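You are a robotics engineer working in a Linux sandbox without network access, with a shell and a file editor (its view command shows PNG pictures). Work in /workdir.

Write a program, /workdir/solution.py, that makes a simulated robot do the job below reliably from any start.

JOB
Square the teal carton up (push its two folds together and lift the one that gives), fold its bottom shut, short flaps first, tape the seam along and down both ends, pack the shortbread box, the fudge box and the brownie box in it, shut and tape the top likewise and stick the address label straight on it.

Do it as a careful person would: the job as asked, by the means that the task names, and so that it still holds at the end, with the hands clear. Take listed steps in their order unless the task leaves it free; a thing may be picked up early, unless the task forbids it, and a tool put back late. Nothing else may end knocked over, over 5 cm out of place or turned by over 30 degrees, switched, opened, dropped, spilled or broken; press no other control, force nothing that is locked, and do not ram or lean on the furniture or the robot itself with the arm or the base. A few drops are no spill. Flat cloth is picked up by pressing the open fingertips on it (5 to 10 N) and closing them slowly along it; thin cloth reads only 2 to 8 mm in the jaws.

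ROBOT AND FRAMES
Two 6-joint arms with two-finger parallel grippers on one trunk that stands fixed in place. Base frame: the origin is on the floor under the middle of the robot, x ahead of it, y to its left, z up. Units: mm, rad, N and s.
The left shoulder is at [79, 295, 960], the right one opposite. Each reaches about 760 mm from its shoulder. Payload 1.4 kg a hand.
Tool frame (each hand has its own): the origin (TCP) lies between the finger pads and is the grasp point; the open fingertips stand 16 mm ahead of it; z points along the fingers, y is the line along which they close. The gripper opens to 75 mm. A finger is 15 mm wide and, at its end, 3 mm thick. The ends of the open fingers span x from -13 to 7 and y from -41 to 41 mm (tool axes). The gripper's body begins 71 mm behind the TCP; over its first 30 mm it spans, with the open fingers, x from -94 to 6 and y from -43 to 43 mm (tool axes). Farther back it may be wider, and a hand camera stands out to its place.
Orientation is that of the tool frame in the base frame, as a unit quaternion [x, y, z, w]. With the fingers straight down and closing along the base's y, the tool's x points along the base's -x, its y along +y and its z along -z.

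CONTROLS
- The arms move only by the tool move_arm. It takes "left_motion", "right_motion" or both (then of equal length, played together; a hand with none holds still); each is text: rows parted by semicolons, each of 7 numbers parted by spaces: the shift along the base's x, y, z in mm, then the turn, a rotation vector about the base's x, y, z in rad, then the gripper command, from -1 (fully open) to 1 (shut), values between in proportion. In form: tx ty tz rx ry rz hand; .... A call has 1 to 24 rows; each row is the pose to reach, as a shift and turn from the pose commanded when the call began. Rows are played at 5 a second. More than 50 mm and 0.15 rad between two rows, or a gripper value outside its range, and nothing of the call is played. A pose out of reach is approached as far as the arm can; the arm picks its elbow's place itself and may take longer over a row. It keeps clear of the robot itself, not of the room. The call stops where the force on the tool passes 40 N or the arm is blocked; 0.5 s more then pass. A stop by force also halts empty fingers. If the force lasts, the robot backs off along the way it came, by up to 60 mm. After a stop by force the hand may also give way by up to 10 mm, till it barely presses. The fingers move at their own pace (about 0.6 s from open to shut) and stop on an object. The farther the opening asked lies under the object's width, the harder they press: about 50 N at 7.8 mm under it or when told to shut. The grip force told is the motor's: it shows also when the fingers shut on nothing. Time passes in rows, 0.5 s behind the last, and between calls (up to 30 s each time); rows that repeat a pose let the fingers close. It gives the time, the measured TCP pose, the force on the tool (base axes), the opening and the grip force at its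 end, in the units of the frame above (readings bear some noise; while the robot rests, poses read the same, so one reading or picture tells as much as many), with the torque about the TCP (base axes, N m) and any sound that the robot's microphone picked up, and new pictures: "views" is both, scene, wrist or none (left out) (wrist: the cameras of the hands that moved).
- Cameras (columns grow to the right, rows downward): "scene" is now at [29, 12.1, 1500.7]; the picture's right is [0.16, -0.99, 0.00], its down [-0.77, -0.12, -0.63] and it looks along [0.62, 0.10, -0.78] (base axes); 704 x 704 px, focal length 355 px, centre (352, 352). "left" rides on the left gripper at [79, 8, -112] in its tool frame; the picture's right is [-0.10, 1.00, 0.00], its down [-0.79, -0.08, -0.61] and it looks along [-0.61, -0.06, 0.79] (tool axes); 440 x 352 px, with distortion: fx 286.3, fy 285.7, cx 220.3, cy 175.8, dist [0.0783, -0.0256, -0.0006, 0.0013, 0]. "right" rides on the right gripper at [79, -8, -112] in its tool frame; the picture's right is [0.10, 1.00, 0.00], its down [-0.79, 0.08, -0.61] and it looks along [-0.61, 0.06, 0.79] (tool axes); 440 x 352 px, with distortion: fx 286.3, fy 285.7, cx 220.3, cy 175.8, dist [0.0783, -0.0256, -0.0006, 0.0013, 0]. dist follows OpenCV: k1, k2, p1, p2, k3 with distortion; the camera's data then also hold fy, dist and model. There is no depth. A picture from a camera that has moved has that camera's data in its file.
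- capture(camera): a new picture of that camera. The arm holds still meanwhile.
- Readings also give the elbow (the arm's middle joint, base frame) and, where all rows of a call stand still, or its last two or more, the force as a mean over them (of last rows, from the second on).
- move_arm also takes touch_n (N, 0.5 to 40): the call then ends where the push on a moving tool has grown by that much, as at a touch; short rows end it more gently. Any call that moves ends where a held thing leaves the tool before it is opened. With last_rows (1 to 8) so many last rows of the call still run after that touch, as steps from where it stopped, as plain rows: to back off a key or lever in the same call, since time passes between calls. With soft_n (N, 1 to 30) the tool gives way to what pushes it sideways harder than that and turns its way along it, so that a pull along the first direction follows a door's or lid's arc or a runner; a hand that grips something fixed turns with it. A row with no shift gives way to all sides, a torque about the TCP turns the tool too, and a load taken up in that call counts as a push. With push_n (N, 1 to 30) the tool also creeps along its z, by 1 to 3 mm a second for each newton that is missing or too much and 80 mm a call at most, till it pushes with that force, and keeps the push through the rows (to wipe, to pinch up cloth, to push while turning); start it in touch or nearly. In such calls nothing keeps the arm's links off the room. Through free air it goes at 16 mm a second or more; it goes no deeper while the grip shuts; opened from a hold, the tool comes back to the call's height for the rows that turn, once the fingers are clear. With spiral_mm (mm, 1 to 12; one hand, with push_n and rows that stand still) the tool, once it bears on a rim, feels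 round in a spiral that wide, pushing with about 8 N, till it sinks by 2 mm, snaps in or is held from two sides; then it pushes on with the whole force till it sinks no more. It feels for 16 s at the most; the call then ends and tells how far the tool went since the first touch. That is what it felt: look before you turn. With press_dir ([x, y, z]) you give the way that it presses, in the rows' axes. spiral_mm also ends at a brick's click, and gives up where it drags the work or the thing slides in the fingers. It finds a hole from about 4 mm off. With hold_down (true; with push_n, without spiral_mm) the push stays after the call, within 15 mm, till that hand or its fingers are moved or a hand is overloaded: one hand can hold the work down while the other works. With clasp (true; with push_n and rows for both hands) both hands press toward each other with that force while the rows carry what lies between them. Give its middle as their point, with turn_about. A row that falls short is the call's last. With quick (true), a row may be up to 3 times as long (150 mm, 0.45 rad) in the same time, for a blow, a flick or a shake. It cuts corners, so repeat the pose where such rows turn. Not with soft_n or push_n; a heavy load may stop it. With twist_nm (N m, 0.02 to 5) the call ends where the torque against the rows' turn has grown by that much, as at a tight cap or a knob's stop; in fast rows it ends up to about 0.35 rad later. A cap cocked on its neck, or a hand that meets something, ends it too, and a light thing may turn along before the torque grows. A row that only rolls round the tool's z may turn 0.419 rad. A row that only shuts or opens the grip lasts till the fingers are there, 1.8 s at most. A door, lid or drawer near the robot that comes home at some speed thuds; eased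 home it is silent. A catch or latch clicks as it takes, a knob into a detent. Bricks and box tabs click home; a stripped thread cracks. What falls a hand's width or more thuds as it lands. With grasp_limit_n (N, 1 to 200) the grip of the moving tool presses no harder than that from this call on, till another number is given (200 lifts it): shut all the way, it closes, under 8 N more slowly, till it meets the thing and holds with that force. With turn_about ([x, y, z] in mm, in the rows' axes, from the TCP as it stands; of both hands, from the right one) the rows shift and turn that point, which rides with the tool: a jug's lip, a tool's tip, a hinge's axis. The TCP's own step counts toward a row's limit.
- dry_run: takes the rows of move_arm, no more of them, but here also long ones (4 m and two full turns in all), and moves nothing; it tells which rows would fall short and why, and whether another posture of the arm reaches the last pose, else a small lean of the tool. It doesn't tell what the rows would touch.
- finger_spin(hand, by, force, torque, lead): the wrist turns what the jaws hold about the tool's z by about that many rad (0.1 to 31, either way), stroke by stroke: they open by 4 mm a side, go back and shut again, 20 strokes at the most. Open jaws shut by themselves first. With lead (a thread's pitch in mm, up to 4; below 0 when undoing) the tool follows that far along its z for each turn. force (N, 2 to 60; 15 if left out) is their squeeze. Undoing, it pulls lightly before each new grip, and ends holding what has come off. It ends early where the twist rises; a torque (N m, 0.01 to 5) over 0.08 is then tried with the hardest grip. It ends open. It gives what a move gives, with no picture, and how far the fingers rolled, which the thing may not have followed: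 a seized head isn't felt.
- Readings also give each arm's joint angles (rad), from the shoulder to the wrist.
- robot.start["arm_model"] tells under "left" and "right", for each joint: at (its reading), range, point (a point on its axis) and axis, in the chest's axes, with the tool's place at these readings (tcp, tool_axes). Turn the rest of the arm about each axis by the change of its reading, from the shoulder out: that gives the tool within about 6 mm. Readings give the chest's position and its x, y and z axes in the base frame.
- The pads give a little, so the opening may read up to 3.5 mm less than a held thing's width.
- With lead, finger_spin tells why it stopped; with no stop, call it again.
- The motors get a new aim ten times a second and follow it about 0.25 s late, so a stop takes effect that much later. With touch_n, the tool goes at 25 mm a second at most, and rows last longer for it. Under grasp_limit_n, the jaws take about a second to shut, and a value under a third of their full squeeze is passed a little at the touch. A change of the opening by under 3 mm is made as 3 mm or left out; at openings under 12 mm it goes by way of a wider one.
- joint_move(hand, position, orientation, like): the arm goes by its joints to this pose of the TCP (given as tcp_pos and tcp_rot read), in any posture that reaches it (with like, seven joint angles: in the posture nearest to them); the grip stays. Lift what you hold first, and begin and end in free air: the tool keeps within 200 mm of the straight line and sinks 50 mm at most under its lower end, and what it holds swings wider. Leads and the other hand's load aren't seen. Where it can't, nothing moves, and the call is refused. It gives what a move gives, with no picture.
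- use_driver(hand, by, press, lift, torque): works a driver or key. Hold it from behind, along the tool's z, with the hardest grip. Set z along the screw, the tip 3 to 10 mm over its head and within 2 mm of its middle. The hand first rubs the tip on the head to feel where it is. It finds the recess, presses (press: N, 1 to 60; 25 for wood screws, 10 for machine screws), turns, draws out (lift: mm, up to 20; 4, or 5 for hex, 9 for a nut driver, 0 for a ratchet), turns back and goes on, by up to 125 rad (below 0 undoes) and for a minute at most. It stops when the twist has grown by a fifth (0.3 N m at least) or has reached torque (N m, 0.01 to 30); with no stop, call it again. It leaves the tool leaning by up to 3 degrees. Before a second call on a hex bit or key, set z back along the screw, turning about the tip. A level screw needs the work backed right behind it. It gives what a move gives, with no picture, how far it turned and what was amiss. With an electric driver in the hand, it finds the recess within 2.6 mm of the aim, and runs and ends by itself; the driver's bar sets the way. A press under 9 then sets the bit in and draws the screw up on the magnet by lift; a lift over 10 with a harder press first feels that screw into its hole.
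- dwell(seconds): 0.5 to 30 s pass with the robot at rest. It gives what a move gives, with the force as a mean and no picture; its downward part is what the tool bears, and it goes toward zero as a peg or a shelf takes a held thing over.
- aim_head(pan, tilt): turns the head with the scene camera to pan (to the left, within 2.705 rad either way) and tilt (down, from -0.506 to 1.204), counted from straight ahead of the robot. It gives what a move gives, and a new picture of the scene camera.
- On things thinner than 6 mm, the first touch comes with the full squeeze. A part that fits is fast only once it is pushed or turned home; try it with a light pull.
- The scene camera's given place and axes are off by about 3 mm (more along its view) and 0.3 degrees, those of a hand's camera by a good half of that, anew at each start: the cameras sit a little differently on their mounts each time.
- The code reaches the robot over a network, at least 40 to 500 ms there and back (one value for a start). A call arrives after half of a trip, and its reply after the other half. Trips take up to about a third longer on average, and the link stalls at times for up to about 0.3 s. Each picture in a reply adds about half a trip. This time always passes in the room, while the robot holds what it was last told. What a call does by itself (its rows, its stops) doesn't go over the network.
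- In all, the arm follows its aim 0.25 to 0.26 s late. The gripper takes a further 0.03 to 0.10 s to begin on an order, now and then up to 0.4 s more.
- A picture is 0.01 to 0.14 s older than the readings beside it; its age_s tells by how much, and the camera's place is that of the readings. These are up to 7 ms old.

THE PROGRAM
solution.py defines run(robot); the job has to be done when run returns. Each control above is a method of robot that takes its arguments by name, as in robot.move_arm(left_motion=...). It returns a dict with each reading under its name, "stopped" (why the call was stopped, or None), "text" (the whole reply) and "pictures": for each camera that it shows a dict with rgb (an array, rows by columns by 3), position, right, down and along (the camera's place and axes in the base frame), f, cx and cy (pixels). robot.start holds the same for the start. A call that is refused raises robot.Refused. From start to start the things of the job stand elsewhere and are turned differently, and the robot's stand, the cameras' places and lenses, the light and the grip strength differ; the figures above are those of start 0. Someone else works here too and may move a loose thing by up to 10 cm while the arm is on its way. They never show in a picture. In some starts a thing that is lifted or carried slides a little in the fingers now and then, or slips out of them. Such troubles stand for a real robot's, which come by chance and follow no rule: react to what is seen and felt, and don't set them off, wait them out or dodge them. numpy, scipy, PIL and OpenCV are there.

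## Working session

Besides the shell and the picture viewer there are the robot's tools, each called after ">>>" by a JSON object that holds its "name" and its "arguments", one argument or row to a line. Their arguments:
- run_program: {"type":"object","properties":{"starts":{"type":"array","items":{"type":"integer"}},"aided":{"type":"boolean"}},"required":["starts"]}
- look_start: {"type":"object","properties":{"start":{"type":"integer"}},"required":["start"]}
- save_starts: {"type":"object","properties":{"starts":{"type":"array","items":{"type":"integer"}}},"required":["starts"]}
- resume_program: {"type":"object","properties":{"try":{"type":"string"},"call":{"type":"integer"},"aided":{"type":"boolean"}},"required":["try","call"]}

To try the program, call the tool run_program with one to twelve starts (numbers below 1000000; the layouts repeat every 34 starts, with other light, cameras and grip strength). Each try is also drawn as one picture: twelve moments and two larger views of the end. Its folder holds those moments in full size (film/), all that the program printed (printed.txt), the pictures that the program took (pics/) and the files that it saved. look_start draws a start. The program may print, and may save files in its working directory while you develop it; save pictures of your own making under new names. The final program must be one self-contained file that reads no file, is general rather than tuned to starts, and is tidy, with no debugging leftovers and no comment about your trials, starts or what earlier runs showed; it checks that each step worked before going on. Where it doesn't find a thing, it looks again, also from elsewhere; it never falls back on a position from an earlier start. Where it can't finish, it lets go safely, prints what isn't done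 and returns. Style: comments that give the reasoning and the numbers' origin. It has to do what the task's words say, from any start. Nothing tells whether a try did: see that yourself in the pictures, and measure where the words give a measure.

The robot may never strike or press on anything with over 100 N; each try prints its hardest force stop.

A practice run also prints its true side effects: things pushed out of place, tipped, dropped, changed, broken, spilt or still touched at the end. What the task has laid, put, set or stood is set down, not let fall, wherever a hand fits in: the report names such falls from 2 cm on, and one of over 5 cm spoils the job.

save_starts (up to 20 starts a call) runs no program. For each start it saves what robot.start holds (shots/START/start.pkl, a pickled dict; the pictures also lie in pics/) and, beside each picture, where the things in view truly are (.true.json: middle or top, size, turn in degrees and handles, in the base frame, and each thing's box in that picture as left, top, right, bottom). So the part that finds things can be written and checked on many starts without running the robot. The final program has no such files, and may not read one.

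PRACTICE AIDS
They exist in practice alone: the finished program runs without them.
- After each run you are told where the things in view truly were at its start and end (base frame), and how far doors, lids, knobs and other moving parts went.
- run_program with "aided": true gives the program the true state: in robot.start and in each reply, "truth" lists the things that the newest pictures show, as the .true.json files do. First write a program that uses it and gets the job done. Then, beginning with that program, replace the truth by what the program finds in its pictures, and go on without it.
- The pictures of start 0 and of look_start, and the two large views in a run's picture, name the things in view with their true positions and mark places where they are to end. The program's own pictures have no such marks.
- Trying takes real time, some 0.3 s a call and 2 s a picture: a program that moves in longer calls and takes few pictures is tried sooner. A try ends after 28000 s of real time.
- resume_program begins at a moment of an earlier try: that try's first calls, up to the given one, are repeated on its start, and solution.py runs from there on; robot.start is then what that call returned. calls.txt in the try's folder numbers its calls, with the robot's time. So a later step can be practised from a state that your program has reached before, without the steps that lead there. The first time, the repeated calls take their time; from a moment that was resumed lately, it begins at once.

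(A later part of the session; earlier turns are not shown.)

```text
truly, parts that move: teal carton front bottom flap turns from 90 (shut) to 0 (open) degrees: 0 at the start, -7.7 to 90.3 on the way, 90 at the end; teal carton left bottom flap turns from 90 (shut) to 0 (open) degrees: 0 at the start, 0 to 149.7 on the way, 89.7 at the end; teal carton back bottom flap turns from 90 (shut) to 0 (open) degrees: 0 at the start, -60.4 to 90.4 on the way, 90 at the end; teal carton left wall turns from 90 (shut) to 0 (open) degrees: 2 at the start, 2 to 135 on the way, 90.1 at the end; teal carton back wall turns from 90 (shut) to 0 (open) degrees: 178 at the start, 45 to 178 on the way, 89.9 at the end; teal carton left top flap turns from 90 (shut) to 0 (open) degrees: 0 at the start, -7.1 to 53.4 on the way, 32.6 at the end; teal carton front top flap turns from 90 (shut) to 0 (open) degrees: 0 at the start, -5.6 to 3.5 on the way, -1 at the end; teal carton back top flap turns from 90 (shut) to 0 (open) degrees: 0 at the start, -15 to 4.3 on the way, -0.9 at the end
trying again: the brownie box is not in the jaws
trying again: the fudge box has moved
trying again: a flap could not be bent
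trying again: left hand out of reach, approached as far as the arm can: row 7 (row 7: the arm would meet the other arm; short by 5.0 mm and 0.0 rad)
trying again: the fudge box did not go down in the carton
trying again: the carton has moved
trying again: the carton does not look as it should
trying again: the flap is not in the jaws
trying again: the flap is not in the jaws
trying again: the flap is not in the jaws
TROUBLE Trouble('the flap is not in the jaws') [('fold', 2387), ('bend_long', 2392), ('bend_to', 2352), ('bend', 2331), ('grip_flap', 2311), ('hold', 1929)]
1:98 2:174 3:230 4:332 5:488 6:521 7:587

start 91: the program ran to its end; ended at 786 s after 285 calls; force stops 1, the hardest at 42 N; side effects: oc carton left is still touched; oc carton left bottom is still touched; picture: runs/119_start91/film.png
truly, at the start (base frame, mm): teal carton middle [522.0, -224.0, 742.0], turned -97.0 degrees; shortbread box middle [411.0, -19.0, 759.0], turned -103.0 degrees; teal carton inside top [477.0, -219.0, 818.0], turned -97.0 degrees; fudge box middle [563.0, 2.0, 756.0], turned 142.0 degrees; brownie box middle [699.0, -109.0, 758.0], turned -78.0 degrees; address label middle [661.0, 76.0, 815.0], turned -83.0 degrees; teal carton front bottom flap middle [433.0, -214.0, 742.0], turned to 0.0 degrees (shut 90.0, open 0.0); teal carton back bottom flap middle [416.0, -363.0, 751.0], turned to 0.0 degrees (shut 90.0, open 0.0); peppermint stick middle [451.0, 258.0, 772.0], turned 0.0 degrees; teal carton left bottom flap middle [441.0, -184.0, 748.0], turned to 0.0 degrees (shut 90.0, open 0.0); swirl lollipop middle [498.0, 258.0, 779.0], turned -90.0 degrees; teal carton back wall middle [504.0, -373.0, 751.0], turned to 178.0 degrees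 (shut 90.0, open 0.0); teal carton left wall middle [525.0, -194.0, 748.0], turned to 2.0 degrees (shut 90.0, open 0.0); swirl lollipop middle [498.0, 318.0, 779.0], turned -90.0 degrees; red-dotted tree biscuit middle [605.0, 192.0, 779.0], turned 0.0 degrees; biscuit holder middle [560.0, 258.0, 755.0], turned -90.0 degrees
truly, at the end (base frame, mm): teal carton middle [485.0, -135.0, 742.0], turned -83.0 degrees; shortbread box middle [413.0, 101.0, 759.0], turned -59.0 degrees; teal carton inside top [441.0, -140.0, 818.0], turned -83.0 degrees; fudge box middle [390.0, -527.0, 756.0], turned 99.0 degrees; brownie box middle [529.0, 106.0, 758.0], turned -95.0 degrees; address label middle [661.0, 76.0, 815.0], turned -83.0 degrees; teal carton left wall middle [482.0, -105.0, 748.0], turned to 2.0 degrees (shut 90.0, open 0.0); teal carton left bottom flap middle [397.0, -115.0, 748.0], turned to 0.3 degrees (shut 90.0, open 0.0); teal carton front bottom flap middle [397.0, -146.0, 742.0], turned to -0.0 degrees (shut 90.0, open 0.0); teal carton back bottom flap middle [415.0, -294.0, 751.0], turned to 0.5 degrees (shut 90.0, open 0.0); teal carton left top flap middle [566.0, -95.0, 748.0], turned to 0.0 degrees (shut 90.0, open 0.0); teal carton front top flap middle [573.0, -125.0, 742.0], turned to 0.0 degrees (shut 90.0, open 0.0); teal carton back wall middle [503.0, -284.0, 751.0], turned to 178.0 degrees (shut 90.0, open 0.0); teal carton back top flap middle [591.0, -273.0, 751.0], turned to 0.0 degrees (shut 90.0, open 0.0); label feeder middle [699.0, 81.0, 777.0], turned -83.0 degrees; red-dotted tree biscuit middle [605.0, 192.0, 779.0], turned 0.0 degrees
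truly, parts that move: teal carton front bottom flap turns from 90 (shut) to 0 (open) degrees: 0 at the start, 0 to 0 on the way, -0 at the end; teal carton back bottom flap turns from 90 (shut) to 0 (open) degrees: 0 at the start, 0 to 0.6 on the way, 0.5 at the end; teal carton left bottom flap turns from 90 (shut) to 0 (open) degrees: 0 at the start, 0 to 0.4 on the way, 0.3 at the end; teal carton back wall turns from 90 (shut) to 0 (open) degrees: 178 at the start, 178 to 178 on the way, 178 at the end; teal carton left wall turns from 90 (shut) to 0 (open) degrees: 2 at the start, 2 to 2 on the way, 2 at the end; teal carton left top flap turns from 90 (shut) to 0 (open) degrees: 0 at the start, 0 to 0 on the way, 0 at the end; teal carton front top flap turns from 90 (shut) to 0 (open) degrees: 0 at the start, 0 to 0 on the way, 0 at the end; teal carton back top flap turns from 90 (shut) to 0 (open) degrees: 0 at the start, 0 to 0 on the way, 0 at the end
trying again: the fudge box has moved
trying again: the finger slipped off the flap
trying again: stopped in row 4 (right hand): the force on the tool passed its limit at 42 N (the readings are from after the stop); the commanded pose is now the measured one
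trying again: left hand out of reach, approached as far as the arm can: row 24 (row 24: joint 4 at its end (1 is at the shoulder); short by 10.0 mm and 0.035 rad)
trying again: the finger slipped off the flap
TROUBLE Trouble('the flap is not in the jaws') [('square', 2288), ('swing', 2251), ('pry_flap', 2236), ('hold', 1929)]
1:76 2:175

start 111: the program ran to its end; ended at 1268 s after 473 calls; force stops 0; side effects: none; picture: runs/119_start111/film.png
truly, at the start (base frame, mm): shortbread box middle [317.0, 45.0, 759.0], turned 176.0 degrees; teal carton inside top [330.0, -105.0, 818.0], turned -90.0 degrees; fudge box middle [397.0, 161.0, 756.0], turned -13.0 degrees; brownie box middle [560.0, -70.0, 758.0], turned -90.0 degrees; address label middle [493.0, 145.0, 815.0], turned -90.0 degrees; swirl lollipop middle [348.0, 418.0, 779.0], turned -90.0 degrees; swirl lollipop middle [348.0, 358.0, 779.0], turned -90.0 degrees; peppermint stick middle [301.0, 358.0, 772.0], turned 0.0 degrees; teal carton back wall middle [375.0, -255.0, 751.0], turned to 178.0 degrees (shut 90.0, open 0.0); teal carton back bottom flap middle [286.0, -255.0, 751.0], turned to 0.0 degrees (shut 90.0, open 0.0); teal carton left wall middle [375.0, -75.0, 748.0], turned to 2.0 degrees (shut 90.0, open 0.0); teal carton front bottom flap middle [286.0, -105.0, 742.0], turned to 0.0 degrees (shut 90.0, open 0.0); teal carton left bottom flap middle [290.0, -75.0, 748.0], turned to 0.0 degrees (shut 90.0, open 0.0); teal carton back top flap middle [464.0, -255.0, 751.0], turned to 0.0 degrees (shut 90.0, open 0.0); gingerbread roof middle [455.0, 424.0, 792.0], turned 0.0 degrees; teal carton front top flap middle [464.0, -105.0, 742.0], turned to 0.0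 degrees (shut 90.0, open 0.0)
truly, at the end (base frame, mm): teal carton middle [399.0, -229.0, 792.0], turned 130.0 degrees; shortbread box middle [474.0, -134.0, 766.0], turned 130.0 degrees; fudge box middle [419.0, -162.0, 763.0], turned 131.0 degrees; address label middle [493.0, 145.0, 815.0], turned -90.0 degrees; teal carton right top flap middle [407.0, -120.0, 865.0], turned to 48.1 degrees (shut 90.0, open 0.0); teal carton left top flap middle [502.0, -233.0, 844.0], turned to 82.0 degrees (shut 90.0, open 0.0); teal carton right wall middle [389.0, -98.0, 792.0], turned to 89.8 degrees (shut 90.0, open 0.0); teal carton left wall middle [526.0, -262.0, 792.0], turned to 89.8 degrees (shut 90.0, open 0.0); teal carton front top flap middle [399.0, -229.0, 881.0], turned to 0.9 degrees (shut 90.0, open 0.0); teal carton back top flap middle [517.0, -130.0, 881.0], turned to -1.4 degrees (shut 90.0, open 0.0); teal carton right bottom flap middle [414.0, -127.0, 745.0], turned to 89.7 degrees (shut 90.0, open 0.0); teal carton back wall middle [517.0, -131.0, 792.0], turned to 90.2 degrees (shut 90.0, open 0.0); teal carton front bottom flap middle [428.0, -205.0, 742.0], turned to 90.0 degrees (shut 90.0, open 0.0); teal carton back bottom flap middle [487.0, -155.0, 742.0], turned to 90.0 degrees (shut 90.0, open 0.0); carton leaflet middle [695.0, -130.0, 873.0], turned -89.0 degrees; red tape gun middle [378.0, -482.0, 769.0], turned 42.0 degrees
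truly, parts that move: teal carton back wall turns from 90 (shut) to 0 (open) degrees: 178 at the start, 45 to 178 on the way, 90.2 at the end; teal carton back bottom flap turns from 90 (shut) to 0 (open) degrees: 0 at the start, -59.7 to 90.3 on the way, 90 at the end; teal carton left wall turns from 90 (shut) to 0 (open) degrees: 2 at the start, 2 to 135 on the way, 89.8 at the end; teal carton front bottom flap turns from 90 (shut) to 0 (open) degrees: 0 at the start, -0.9 to 90.3 on the way, 90 at the end; teal carton left bottom flap turns from 90 (shut) to 0 (open) degrees: 0 at the start, 0 to 138.2 on the way, 89.7 at the end; teal carton back top flap turns from 90 (shut) to 0 (open) degrees: 0 at the start, -9.6 to 1.6 on the way, -1.4 at the end; teal carton front top flap turns from 90 (shut) to 0 (open) degrees: 0 at the start, -0.2 to 3.3 on the way, 0.9 at the end; teal carton left top flap turns from 90 (shut) to 0 (open) degrees: 0 at the start, -2 to 136.4 on the way, 82 at the end
trying again: stopped in row 10 (left hand): the arm was blocked; the commanded pose is now the measured one
trying again: a short flap did not go down
trying again: the carton has moved
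trying again: the carton has moved
TROUBLE Trouble('the carton has moved') [('fold', 2385), ('fold_short', 2359), ('carton_unmoved', 2019)]
1:71 2:109 3:161 4:251 5:308 6:341 7:397

start 101: the program ran to its end; ended at 1521 s after 554 calls; force stops 0; side effects: none; picture: runs/119_start101/film.png
truly, at the start (base frame, mm): teal carton middle [398.0, -3.0, 742.0], turned -84.0 degrees; shortbread box middle [249.0, 246.0, 759.0], turned -123.0 degrees; teal carton inside top [353.0, -7.0, 818.0], turned -84.0 degrees; fudge box middle [397.0, 188.0, 756.0], turned -162.0 degrees; brownie box middle [557.0, 11.0, 758.0], turned -85.0 degrees; address label middle [488.0, 247.0, 815.0], turned -89.0 degrees; teal carton back bottom flap middle [324.0, -161.0, 751.0], turned to 0.0 degrees (shut 90.0, open 0.0); teal carton front bottom flap middle [309.0, -11.0, 742.0], turned to 0.0 degrees (shut 90.0, open 0.0); teal carton back wall middle [413.0, -152.0, 751.0], turned to 178.0 degrees (shut 90.0, open 0.0); teal carton left bottom flap middle [310.0, 19.0, 748.0], turned to 0.0 degrees (shut 90.0, open 0.0); teal carton left wall middle [395.0, 27.0, 748.0], turned to 2.0 degrees (shut 90.0, open 0.0); red-dotted tree biscuit middle [455.0, 392.0, 779.0], turned 0.0 degrees; swirl lollipop middle [348.0, 458.0, 779.0], turned -90.0 degrees; label feeder middle [526.0, 248.0, 777.0], turned -89.0 degrees; teal carton back top flap middle [501.0, -143.0, 751.0], turned to 0.0 degrees (shut 90.0, open 0.0); peppermint stick middle [301.0, 458.0, 772.0], turned 0.0 degrees
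truly, at the end (base frame, mm): address label middle [415.0, -151.0, 845.0], turned -130.0 degrees; gingerbread roof middle [455.0, 524.0, 792.0], turned 0.0 degrees; gingerbread roof middle [455.0, 480.0, 792.0], turned 0.0 degrees; biscuit holder middle [410.0, 458.0, 755.0], turned -90.0 degrees; green-dotted tree biscuit middle [455.0, 436.0, 783.0], turned 0.0 degrees; grooved board middle [430.0, 730.0, 748.0], turned -90.0 degrees; red-dotted tree biscuit middle [455.0, 392.0, 779.0], turned 0.0 degrees
truly, parts that move: teal carton back bottom flap turns from 90 (shut) to 0 (open) degrees: 0 at the start, -59.2 to 90.3 on the way, 90 at the end; teal carton front bottom flap turns from 90 (shut) to 0 (open) degrees: 0 at the start, 0 to 90.3 on the way, 90 at the end; teal carton back wall turns from 90 (shut) to 0 (open) degrees: 178 at the start, 45 to 178 on the way, 89.9 at the end; teal carton left bottom flap turns from 90 (shut) to 0 (open) degrees: 0 at the start, 0 to 139.3 on the way, 89.7 at the end; teal carton left wall turns from 90 (shut) to 0 (open) degrees: 2 at the start, 2 to 135 on the way, 90.1 at the end; teal carton back top flap turns from 90 (shut) to 0 (open) degrees: 0 at the start, -14 to 90.3 on the way, 90.3 at the end; teal carton left top flap turns from 90 (shut) to 0 (open) degrees: 0 at the start, -0.1 to 136.3 on the way, 90 at the end; teal carton front top flap turns from 90 (shut) to 0 (open) degrees: 0 at the start, -3.2 to 90.3 on the way, 90.2 at the end
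trying again: a short flap did not go down
1:80 2:105 3:153 4:218 5:274 6:306 7:362 8:467 9:523 10:530 11:553

start 141: the program ran to its end; ended at 764 s after 312 calls; force stops 1, the hardest at 48 N; side effects: none; picture: runs/119_start141/film.png
truly, at the start (base frame, mm): teal carton middle [470.0, -224.0, 742.0], turned -59.0 degrees; shortbread box middle [450.0, 98.0, 759.0], turned 26.0 degrees; teal carton inside top [431.0, -246.0, 818.0], turned -59.0 degrees; fudge box middle [550.0, -24.0, 756.0], turned -90.0 degrees; brownie box middle [689.0, -85.0, 758.0], turned -82.0 degrees; address label middle [649.0, 80.0, 815.0], turned -110.0 degrees; swirl lollipop middle [498.0, 318.0, 779.0], turned -90.0 degrees; peppermint stick middle [451.0, 258.0, 772.0], turned 0.0 degrees; teal carton left bottom flap middle [381.0, -241.0, 748.0], turned to 0.0 degrees (shut 90.0, open 0.0); swirl lollipop middle [498.0, 258.0, 779.0], turned -90.0 degrees; teal carton front bottom flap middle [393.0, -269.0, 742.0], turned to 0.0 degrees (shut 90.0, open 0.0); teal carton left wall middle [454.0, -198.0, 748.0], turned to 2.0 degrees (shut 90.0, open 0.0); gingerbread roof middle [605.0, 324.0, 792.0], turned 0.0 degrees; biscuit holder middle [560.0, 258.0, 755.0], turned -90.0 degrees; teal carton left top flap middle [527.0, -154.0, 748.0], turned to 0.0 degrees (shut 90.0, open 0.0); grooved board middle [580.0, 530.0, 748.0], turned -90.0 degrees
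truly, at the end (base frame, mm): teal carton middle [481.0, -124.0, 742.0], turned -83.0 degrees; teal carton left wall middle [477.0, -94.0, 748.0], turned to 2.0 degrees (shut 90.0, open 0.0); teal carton front bottom flap middle [393.0, -136.0, 742.0], turned to 0.0 degrees (shut 90.0, open 0.0); teal carton left bottom flap middle [393.0, -105.0, 748.0], turned to 0.4 degrees (shut 90.0, open 0.0); teal carton back bottom flap middle [412.0, -284.0, 751.0], turned to 0.5 degrees (shut 90.0, open 0.0); teal carton left top flap middle [561.0, -84.0, 748.0], turned to -0.0 degrees (shut 90.0, open 0.0); teal carton front top flap middle [569.0, -113.0, 742.0], turned to 0.0 degrees (shut 90.0, open 0.0); teal carton right bottom flap middle [420.0, -314.0, 744.0], turned to -0.1 degrees (shut 90.0, open 0.0); teal carton back wall middle [500.0, -273.0, 751.0], turned to 178.0 degrees (shut 90.0, open 0.0); teal carton back top flap middle [588.0, -262.0, 751.0], turned to 0.0 degrees (shut 90.0, open 0.0); red tape gun middle [518.0, -504.0, 769.0], turned 42.0 degrees; carton leaflet middle [856.0, -249.0, 873.0], turned -86.0 degrees
truly, parts that move: teal carton left bottom flap turns from 90 (shut) to 0 (open) degrees: 0 at the start, 0 to 0.4 on the way, 0.4 at the end; teal carton front bottom flap turns from 90 (shut) to 0 (open) degrees: 0 at the start, 0 to 0 on the way, 0 at the end; teal carton left wall turns from 90 (shut) to 0 (open) degrees: 2 at the start, 2 to 2 on the way, 2 at the end; teal carton left top flap turns from 90 (shut) to 0 (open) degrees: 0 at the start, 0 to 0 on the way, -0 at the end; teal carton back bottom flap turns from 90 (shut) to 0 (open) degrees: 0 at the start, 0 to 0.6 on the way, 0.5 at the end; teal carton front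 top flap turns from 90 (shut) to 0 (open) degrees: 0 at the start, 0 to 0 on the way, 0 at the end; teal carton back wall turns from 90 (shut) to 0 (open) degrees: 178 at the start, 178 to 178 on the way, 178 at the end; teal carton back top flap turns from 90 (shut) to 0 (open) degrees: 0 at the start, 0 to 0 on the way, 0 at the end
trying again: the finger slipped off the flap
trying again: the finger slipped off the flap
trying again: the finger slipped off the flap
trying again: the finger slipped off the flap
TROUBLE Trouble('stopped in row 5 (right hand): the force on the tool passed its limit at 48 N (the readings are from after the stop); the commanded pose is now the measured one') [('square', 2288), ('swing', 2251), ('pry_flap', 2216), ('move', 330), ('play', 364)]
1:90 2:143

start 47: the program ran to its end; ended at 709 s after 235 calls; force stops 0; side effects: none; picture: runs/119_start47/film.png
truly, at the start (base frame, mm): shortbread box middle [329.0, 86.0, 759.0], turned -27.0 degrees; teal carton inside top [330.0, -205.0, 818.0], turned -90.0 degrees; fudge box middle [404.0, -41.0, 756.0], turned -17.0 degrees; brownie box middle [560.0, -170.0, 758.0], turned -90.0 degrees; address label middle [493.0, 45.0, 815.0], turned -90.0 degrees; swirl lollipop middle [348.0, 318.0, 779.0], turned -90.0 degrees; swirl lollipop middle [348.0, 258.0, 779.0], turned -90.0 degrees; teal carton back wall middle [375.0, -355.0, 751.0], turned to 178.0 degrees (shut 90.0, open 0.0); peppermint stick middle [301.0, 258.0, 772.0], turned 0.0 degrees; teal carton back bottom flap middle [286.0, -355.0, 751.0], turned to 0.0 degrees (shut 90.0, open 0.0); teal carton back top flap middle [464.0, -355.0, 751.0], turned to 0.0 degrees (shut 90.0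, open 0.0); gingerbread roof middle [455.0, 324.0, 792.0], turned 0.0 degrees; teal carton left wall middle [375.0, -175.0, 748.0], turned to 2.0 degrees (shut 90.0, open 0.0); teal carton front bottom flap middle [286.0, -205.0, 742.0], turned to 0.0 degrees (shut 90.0, open 0.0); gingerbread roof middle [455.0, 280.0, 792.0], turned 0.0 degrees; teal carton front top flap middle [464.0, -205.0, 742.0], turned to 0.0 degrees (shut 90.0, open 0.0)
truly, at the end (base frame, mm): teal carton middle [402.0, -166.0, 742.0], turned -81.0 degrees; teal carton inside top [358.0, -173.0, 818.0], turned -81.0 degrees; fudge box middle [258.0, 12.0, 756.0], turned 120.0 degrees; teal carton left wall middle [397.0, -136.0, 748.0], turned to 2.0 degrees (shut 90.0, open 0.0); teal carton left bottom flap middle [313.0, -150.0, 748.0], turned to 0.0 degrees (shut 90.0, open 0.0); teal carton front bottom flap middle [314.0, -180.0, 742.0], turned to 0.0 degrees (shut 90.0, open 0.0); teal carton back bottom flap middle [338.0, -328.0, 751.0], turned to 0.0 degrees (shut 90.0, open 0.0); teal carton left top flap middle [481.0, -123.0, 748.0], turned to 0.0 degrees (shut 90.0, open 0.0); teal carton front top flap middle [490.0, -152.0, 742.0], turned to 0.0 degrees (shut 90.0, open 0.0); teal carton back wall middle [426.0, -314.0, 751.0], turned to 178.0 degrees (shut 90.0, open 0.0); teal carton back top flap middle [514.0, -300.0, 751.0], turned to 0.0 degrees (shut 90.0, open 0.0); red tape gun middle [353.0, -559.0, 769.0], turned 34.0 degrees; carton leaflet middle [690.0, -230.0, 873.0], turned -90.0 degrees
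truly, parts that move: teal carton back wall turns from 90 (shut) to 0 (open) degrees: 178 at the start, 178 to 178 on the way, 178 at the end; teal carton back bottom flap turns from 90 (shut) to 0 (open) degrees: 0 at the start, 0 to 0 on the way, 0 at the end; teal carton back top flap turns from 90 (shut) to 0 (open) degrees: 0 at the start, 0 to 0 on the way, 0 at the end; teal carton left wall turns from 90 (shut) to 0 (open) degrees: 2 at the start, 2 to 2 on the way, 2 at the end; teal carton front bottom flap turns from 90 (shut) to 0 (open) degrees: 0 at the start, 0 to 0 on the way, 0 at the end; teal carton front top flap turns from 90 (shut) to 0 (open) degrees: 0 at the start, 0 to 0 on the way, 0 at the end; teal carton left bottom flap turns from 90 (shut) to 0 (open) degrees: 0 at the start, 0 to 0 on the way, 0 at the end; teal carton left top flap turns from 90 (shut) to 0 (open) degrees: 0 at the start, 0 to 0 on the way, 0 at the end
trying again: a pose is out of the right arm's reach
trying again: a pose is out of the right arm's reach
trying again: a pose is out of the right arm's reach
trying again: a pose is out of the right arm's reach
TROUBLE Trouble("a pose is out of the right arm's reach") [('square', 2288), ('swing', 2251), ('pry_flap', 2207), ('move', 327), ('rows', 307)]
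1:84 2:129

start 62: the program ran to its end; ended at 721 s after 253 calls; force stops 0; side effects: oc carton left is still touched; oc carton left top is still touched; picture: runs/119_start62/film.png
truly, at the start (base frame, mm): shortbread box middle [317.0, 170.0, 759.0], turned 78.0 degrees; teal carton inside top [300.0, -120.0, 818.0], turned -88.0 degrees; fudge box middle [417.0, 128.0, 756.0], turned 70.0 degrees; brownie box middle [604.0, -102.0, 758.0], turned -88.0 degrees; address label middle [517.0, 82.0, 815.0], turned -84.0 degrees; teal carton back wall middle [351.0, -268.0, 751.0], turned to 178.0 degrees (shut 90.0, open 0.0); teal carton back top flap middle [440.0, -265.0, 751.0], turned to 0.0 degrees (shut 90.0, open 0.0); teal carton back bottom flap middle [263.0, -272.0, 751.0], turned to 0.0 degrees (shut 90.0, open 0.0); teal carton front top flap middle [434.0, -115.0, 742.0], turned to 0.0 degrees (shut 90.0, open 0.0); swirl lollipop middle [398.0, 418.0, 779.0], turned -90.0 degrees; teal carton left wall middle [344.0, -88.0, 748.0], turned to 2.0 degrees (shut 90.0, open 0.0); teal carton left top flap middle [429.0, -85.0, 748.0], turned to 0.0 degrees (shut 90.0, open 0.0); swirl lollipop middle [398.0, 358.0, 779.0], turned -90.0 degrees; peppermint stick middle [351.0, 358.0, 772.0], turned 0.0 degrees; teal carton front bottom flap middle [256.0, -122.0, 742.0], turned to 0.0 degrees (shut 90.0, open 0.0); teal carton left bottom flap middle [259.0, -92.0, 748.0], turned to 0.0 degrees (shut 90.0, open 0.0)
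truly, at the end (base frame, mm): teal carton middle [438.0, -93.0, 742.0], turned -82.0 degrees; teal carton inside top [394.0, -99.0, 818.0], turned -82.0 degrees; brownie box middle [328.0, -486.0, 758.0], turned 81.0 degrees; address label middle [517.0, 82.0, 815.0], turned -84.0 degrees; teal carton left wall middle [434.0, -63.0, 748.0], turned to 2.0 degrees (shut 90.0, open 0.0); teal carton left top flap middle [518.0, -51.0, 748.0], turned to -0.1 degrees (shut 90.0, open 0.0); teal carton front top flap middle [526.0, -81.0, 742.0], turned to 0.0 degrees (shut 90.0, open 0.0); teal carton left bottom flap middle [350.0, -75.0, 748.0], turned to 0.0 degrees (shut 90.0, open 0.0); teal carton front bottom flap middle [350.0, -105.0, 742.0], turned to 0.0 degrees (shut 90.0, open 0.0); teal carton back bottom flap middle [371.0, -254.0, 751.0], turned to 0.0 degrees (shut 90.0, open 0.0); teal carton right bottom flap middle [379.0, -283.0, 744.0], turned to -0.0 degrees (shut 90.0, open 0.0); teal carton back wall middle [459.0, -241.0, 751.0], turned to 178.0 degrees (shut 90.0, open 0.0); teal carton back top flap middle [547.0, -229.0, 751.0], turned to 0.0 degrees (shut 90.0, open 0.0); label feeder middle [555.0, 87.0, 777.0], turned -84.0 degrees; carton leaflet middle [754.0, -117.0, 873.0], turned -91.0 degrees; red tape gun middle [581.0, -456.0, 769.0], turned 43.0 degrees
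truly, parts that move: teal carton back wall turns from 90 (shut) to 0 (open) degrees: 178 at the start, 178 to 178 on the way, 178 at the end; teal carton back top flap turns from 90 (shut) to 0 (open) degrees: 0 at the start, 0 to 0 on the way, 0 at the end; teal carton back bottom flap turns from 90 (shut) to 0 (open) degrees: 0 at the start, 0 to 0 on the way, 0 at the end; teal carton front top flap turns from 90 (shut) to 0 (open) degrees: 0 at the start, 0 to 0 on the way, 0 at the end; teal carton left wall turns from 90 (shut) to 0 (open) degrees: 2 at the start, 2 to 2 on the way, 2 at the end; teal carton left top flap turns from 90 (shut) to 0 (open) degrees: 0 at the start, -0.1 to 0 on the way, -0.1 at the end; teal carton front bottom flap turns from 90 (shut) to 0 (open) degrees: 0 at the start, 0 to 0 on the way, 0 at the end; teal carton left bottom flap turns from 90 (shut) to 0 (open) degrees: 0 at the start, 0 to 0 on the way, 0 at the end
trying again: right hand out of reach, approached as far as the arm can: row 7 (row 7: the arm would meet the robot's body; short by 8.0 mm and 0.017 rad)
trying again: right hand out of reach, approached as far as the arm can: row 7 (row 7: the arm would meet the robot's body; short by 7.0 mm and 0.017 rad)
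trying again: right hand out of reach, approached as far as the arm can: row 7 (row 7: the arm would meet the robot's body; short by 6.0 mm and 0.017 rad)
trying again: right hand out of reach, approached as far as the arm can: row 7 (row 7: the arm would meet the robot's body; short by 5.0 mm and 0.0 rad)
TROUBLE Short("right hand out of reach, approached as far as the arm can: row 7 (row 7: the arm would meet the robot's body; short by 4.0 mm and 0.0 rad)") [('square', 2288), ('swing', 2251), ('pry_flap', 2208), ('move', 330), ('play', 366)]
1:75 2:109

start 44: the program ran to its end; ended at 1395 s after 517 calls; force stops 1, the hardest at 40 N; side effects: oc carton front top is still touched; picture: runs/119_start44/film.png
truly, at the start (base frame, mm): shortbread box middle [348.0, 77.0, 759.0], turned 86.0 degrees; teal carton inside top [465.0, -162.0, 818.0], turned -104.0 degrees; fudge box middle [449.0, 125.0, 756.0], turned -93.0 degrees; brownie box middle [470.0, 0.0, 758.0], turned 3.0 degrees; address label middle [556.0, 82.0, 815.0], turned -87.0 degrees; teal carton back bottom flap middle [386.0, -296.0, 751.0], turned to 0.0 degrees (shut 90.0, open 0.0); teal carton front bottom flap middle [422.0, -151.0, 742.0], turned to 0.0 degrees (shut 90.0, open 0.0); teal carton left bottom flap middle [433.0, -123.0, 748.0], turned to 0.0 degrees (shut 90.0, open 0.0); teal carton back wall middle [473.0, -318.0, 751.0], turned to 178.0 degrees (shut 90.0, open 0.0); teal carton left wall middle [516.0, -143.0, 748.0], turned to 2.0 degrees (shut 90.0, open 0.0); peppermint stick middle [401.0, 308.0, 772.0], turned 0.0 degrees; swirl lollipop middle [448.0, 308.0, 779.0], turned -90.0 degrees; teal carton back top flap middle [559.0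, -339.0, 751.0], turned to 0.0 degrees (shut 90.0, open 0.0); teal carton front top flap middle [595.0, -194.0, 742.0], turned to 0.0 degrees (shut 90.0, open 0.0); teal carton left top flap middle [598.0, -164.0, 748.0], turned to 0.0 degrees (shut 90.0, open 0.0); red-dotted tree biscuit middle [555.0, 242.0, 779.0], turned 0.0 degrees
truly, at the end (base frame, mm): teal carton middle [467.0, -131.0, 792.0], turned 128.0 degrees; shortbread box middle [537.0, -40.0, 766.0], turned -50.0 degrees; teal carton inside top [528.0, -84.0, 748.0], turned 128.0 degrees; address label middle [556.0, 82.0, 815.0], turned -87.0 degrees; teal carton back top flap middle [594.0, -32.0, 881.0], turned to -10.6 degrees (shut 90.0, open 0.0); teal carton back wall middle [588.0, -36.0, 792.0], turned to 90.2 degrees (shut 90.0, open 0.0); teal carton right top flap middle [461.0, 1.0, 877.0], turned to -1.4 degrees (shut 90.0, open 0.0); teal carton right wall middle [462.0, 1.0, 792.0], turned to 89.8 degrees (shut 90.0, open 0.0); teal carton right bottom flap middle [486.0, -29.0, 746.0], turned to 89.8 degrees (shut 90.0, open 0.0); teal carton front top flap middle [471.0, -128.0, 881.0], turned to 8.3 degrees (shut 90.0, open 0.0); teal carton front bottom flap middle [497.0, -108.0, 742.0], turned to 90.1 degrees (shut 90.0, open 0.0); label feeder middle [594.0, 84.0, 777.0], turned -87.0 degrees; teal carton left top flap middle [593.0, -168.0, 877.0], turned to -0.1 degrees (shut 90.0, open 0.0); teal carton left bottom flap middle [570.0, -138.0, 746.0], turned to 89.8 degrees (shut 90.0, open 0.0); teal carton left wall middle [593.0, -168.0, 792.0], turned to 89.8 degrees (shut 90.0, open 0.0); carton leaflet middle [775.0, -109.0, 873.0], turned -89.0 degrees
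truly, parts that move: teal carton back bottom flap turns from 90 (shut) to 0 (open) degrees: 0 at the start, -59.9 to 90.3 on the way, 90.1 at the end; teal carton front bottom flap turns from 90 (shut) to 0 (open) degrees: 0 at the start, 0 to 90.3 on the way, 90.1 at the end; teal carton left bottom flap turns from 90 (shut) to 0 (open) degrees: 0 at the start, 0 to 142.9 on the way, 89.8 at the end; teal carton back wall turns from 90 (shut) to 0 (open) degrees: 178 at the start, 45 to 178 on the way, 90.2 at the end; teal carton left wall turns from 90 (shut) to 0 (open) degrees: 2 at the start, 2 to 135 on the way, 89.8 at the end; teal carton back top flap turns from 90 (shut) to 0 (open) degrees: 0 at the start, -20.1 to 1.4 on the way, -10.6 at the end; teal carton front top flap turns from 90 (shut) to 0 (open) degrees: 0 at the start, 0 to 16.2 on the way, 8.3 at the end; teal carton left top flap turns from 90 (shut) to 0 (open) degrees: 0 at the start, -0.1 to 0 on the way, -0.1 at the end
trying again: stopped in row 6 (right hand): the force on the tool passed its limit at 40 N (the readings are from after the stop); the commanded pose is now the measured one
trying again: the carton does not look as it should
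trying again: the shortbread box was not found
trying again: the shortbread box was not found
TROUBLE Trouble('the shortbread box has moved') [('pack', 2630), ('pack_box', 2610), ('relay', 2127), ('draw_nearer', 2105), ('look_again', 1982)]
1:87 2:153 3:208 4:273 5:329 6:362

start 64: the program ran to its end; ended at 703 s after 244 calls; force stops 0; side effects: none; picture: runs/119_start64/film.png
truly, at the start (base frame, mm): teal carton middle [482.0, -13.0, 742.0], turned -62.0 degrees; shortbread box middle [411.0, 218.0, 759.0], turned -173.0 degrees; teal carton inside top [442.0, -34.0, 818.0], turned -62.0 degrees; fudge box middle [574.0, 225.0, 756.0], turned -106.0 degrees; brownie box middle [702.0, 16.0, 758.0], turned -84.0 degrees; address label middle [670.0, 211.0, 815.0], turned -84.0 degrees; teal carton left bottom flap middle [393.0, -26.0, 748.0], turned to 0.0 degrees (shut 90.0, open 0.0); teal carton front bottom flap middle [403.0, -55.0, 742.0], turned to 0.0 degrees (shut 90.0, open 0.0); teal carton left wall middle [468.0, 13.0, 748.0], turned to 2.0 degrees (shut 90.0, open 0.0); peppermint stick middle [451.0, 408.0, 772.0], turned 0.0 degrees; swirl lollipop middle [498.0, 468.0, 779.0], turned -90.0 degrees; teal carton back bottom flap middle [473.0, -187.0, 751.0], turned to 0.0 degrees (shut 90.0, open 0.0); swirl lollipop middle [498.0, 408.0, 779.0], turned -90.0 degrees; teal carton back wall middle [552.0, -146.0, 751.0], turned to 178.0 degrees (shut 90.0, open 0.0); teal carton left top flap middle [543.0, 53.0, 748.0], turned to 0.0 degrees (shut 90.0, open 0.0); teal carton front top flap middle [560.0, 28.0, 742.0], turned to 0.0 degrees (shut 90.0, open 0.0)
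truly, at the end (base frame, mm): teal carton middle [482.0, -13.0, 742.0], turned -62.0 degrees; shortbread box middle [411.0, 218.0, 759.0], turned -173.0 degrees; teal carton inside top [442.0, -34.0, 818.0], turned -62.0 degrees; fudge box middle [574.0, 225.0, 756.0], turned -106.0 degrees; brownie box middle [702.0, 16.0, 758.0], turned -84.0 degrees; address label middle [670.0, 211.0, 815.0], turned -84.0 degrees; teal carton back bottom flap middle [473.0, -187.0, 751.0], turned to 0.0 degrees (shut 90.0, open 0.0); teal carton back wall middle [552.0, -146.0, 751.0], turned to 178.0 degrees (shut 90.0, open 0.0)
truly, parts that move: teal carton left bottom flap turns from 90 (shut) to 0 (open) degrees: 0 at the start, 0 to 0 on the way, 0 at the end; teal carton front bottom flap turns from 90 (shut) to 0 (open) degrees: 0 at the start, 0 to 0 on the way, 0 at the end; teal carton left wall turns from 90 (shut) to 0 (open) degrees: 2 at the start, 2 to 2 on the way, 2 at the end; teal carton back bottom flap turns from 90 (shut) to 0 (open) degrees: 0 at the start, 0 to 0 on the way, 0 at the end; teal carton back wall turns from 90 (shut) to 0 (open) degrees: 178 at the start, 178 to 178 on the way, 178 at the end; teal carton left top flap turns from 90 (shut) to 0 (open) degrees: 0 at the start, 0 to 0 on the way, 0 at the end; teal carton front top flap turns from 90 (shut) to 0 (open) degrees: 0 at the start, 0 to 0 on the way, 0 at the end; teal carton back top flap turns from 90 (shut) to 0 (open) degrees: 0 at the start, 0 to 0 on the way, 0 at the end
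trying again: the tape gun was not found
trying again: the tape gun was not found
TROUBLE Trouble('the tape gun was not found') [('survey', 2051), ('locate', 1973)]

start 42: the program ran to its end; ended at 739 s after 264 calls; force stops 0; side effects: oc carton left is still touched; oc carton left bottom is still touched; picture: runs/119_start42/film.png
truly, at the start (base frame, mm): shortbread box middle [404.0, 90.0, 759.0], turned 107.0 degrees; teal carton inside top [480.0, -155.0, 818.0], turned -90.0 degrees; fudge box middle [537.0, 12.0, 756.0], turned 176.0 degrees; brownie box middle [710.0, -120.0, 758.0], turned -90.0 degrees; address label middle [643.0, 95.0, 815.0], turned -90.0 degrees; teal carton back bottom flap middle [436.0, -305.0, 751.0], turned to 0.0 degrees (shut 90.0, open 0.0); teal carton front bottom flap middle [436.0, -155.0, 742.0], turned to 0.0 degrees (shut 90.0, open 0.0); teal carton left bottom flap middle [440.0, -125.0, 748.0], turned to 0.0 degrees (shut 90.0, open 0.0); peppermint stick middle [451.0, 308.0, 772.0], turned 0.0 degrees; swirl lollipop middle [498.0, 308.0, 779.0], turned -90.0 degrees; teal carton back wall middle [525.0, -305.0, 751.0], turned to 178.0 degrees (shut 90.0, open 0.0); teal carton left wall middle [525.0, -125.0, 748.0], turned to 2.0 degrees (shut 90.0, open 0.0); red-dotted tree biscuit middle [605.0, 242.0, 779.0], turned 0.0 degrees; swirl lollipop middle [498.0, 368.0, 779.0], turned -90.0 degrees; biscuit holder middle [560.0, 308.0, 755.0], turned -90.0 degrees; green-dotted tree biscuit middle [605.0, 286.0, 783.0], turned 0.0 degrees
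truly, at the end (base frame, mm): teal carton middle [492.0, -136.0, 742.0], turned -90.0 degrees; shortbread box middle [404.0, 90.0, 759.0], turned 107.0 degrees; teal carton inside top [448.0, -135.0, 818.0], turned -90.0 degrees; fudge box middle [504.0, 123.0, 756.0], turned 180.0 degrees; brownie box middle [378.0, -476.0, 758.0], turned -178.0 degrees; address label middle [643.0, 95.0, 815.0], turned -90.0 degrees; teal carton left wall middle [493.0, -105.0, 748.0], turned to 2.0 degrees (shut 90.0, open 0.0); teal carton left bottom flap middle [408.0, -105.0, 748.0], turned to 0.3 degrees (shut 90.0, open 0.0); teal carton front bottom flap middle [404.0, -135.0, 742.0], turned to 0.0 degrees (shut 90.0, open 0.0); teal carton back bottom flap middle [403.0, -285.0, 751.0], turned to 0.5 degrees (shut 90.0, open 0.0); teal carton left top flap middle [578.0, -106.0, 748.0], turned to 0.0 degrees (shut 90.0, open 0.0); teal carton front top flap middle [581.0, -136.0, 742.0], turned to 0.0 degrees (shut 90.0, open 0.0); teal carton back wall middle [491.0, -285.0, 751.0], turned to 178.0 degrees (shut 90.0, open 0.0); teal carton back top flap middle [580.0, -286.0, 751.0], turned to 0.0 degrees (shut 90.0, open 0.0); label feeder middle [681.0, 95.0, 777.0], turned -90.0 degrees; red tape gun middle [491.0, -507.0, 769.0], turned 43.0 degrees
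truly, parts that move: teal carton back bottom flap turns from 90 (shut) to 0 (open) degrees: 0 at the start, 0 to 0.5 on the way, 0.5 at the end; teal carton front bottom flap turns from 90 (shut) to 0 (open) degrees: 0 at the start, 0 to 0 on the way, 0 at the end; teal carton left bottom flap turns from 90 (shut) to 0 (open) degrees: 0 at the start, 0 to 0.4 on the way, 0.3 at the end; teal carton back wall turns from 90 (shut) to 0 (open) degrees: 178 at the start, 178 to 178 on the way, 178 at the end; teal carton left wall turns from 90 (shut) to 0 (open) degrees: 2 at the start, 2 to 2 on the way, 2 at the end; teal carton left top flap turns from 90 (shut) to 0 (open) degrees: 0 at the start, 0 to 0 on the way, 0 at the end; teal carton front top flap turns from 90 (shut) to 0 (open) degrees: 0 at the start, 0 to 0 on the way, 0 at the end; teal carton back top flap turns from 90 (shut) to 0 (open) degrees: 0 at the start, 0 to 0 on the way, 0 at the end
trying again: the finger slipped off the flap
trying again: the finger slipped off the flap
trying again: the finger slipped off the flap
trying again: the finger slipped off the flap
TROUBLE Trouble('the finger slipped off the flap') [('square', 2288), ('swing', 2251), ('pry_flap', 2228)]
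1:78 2:129
```

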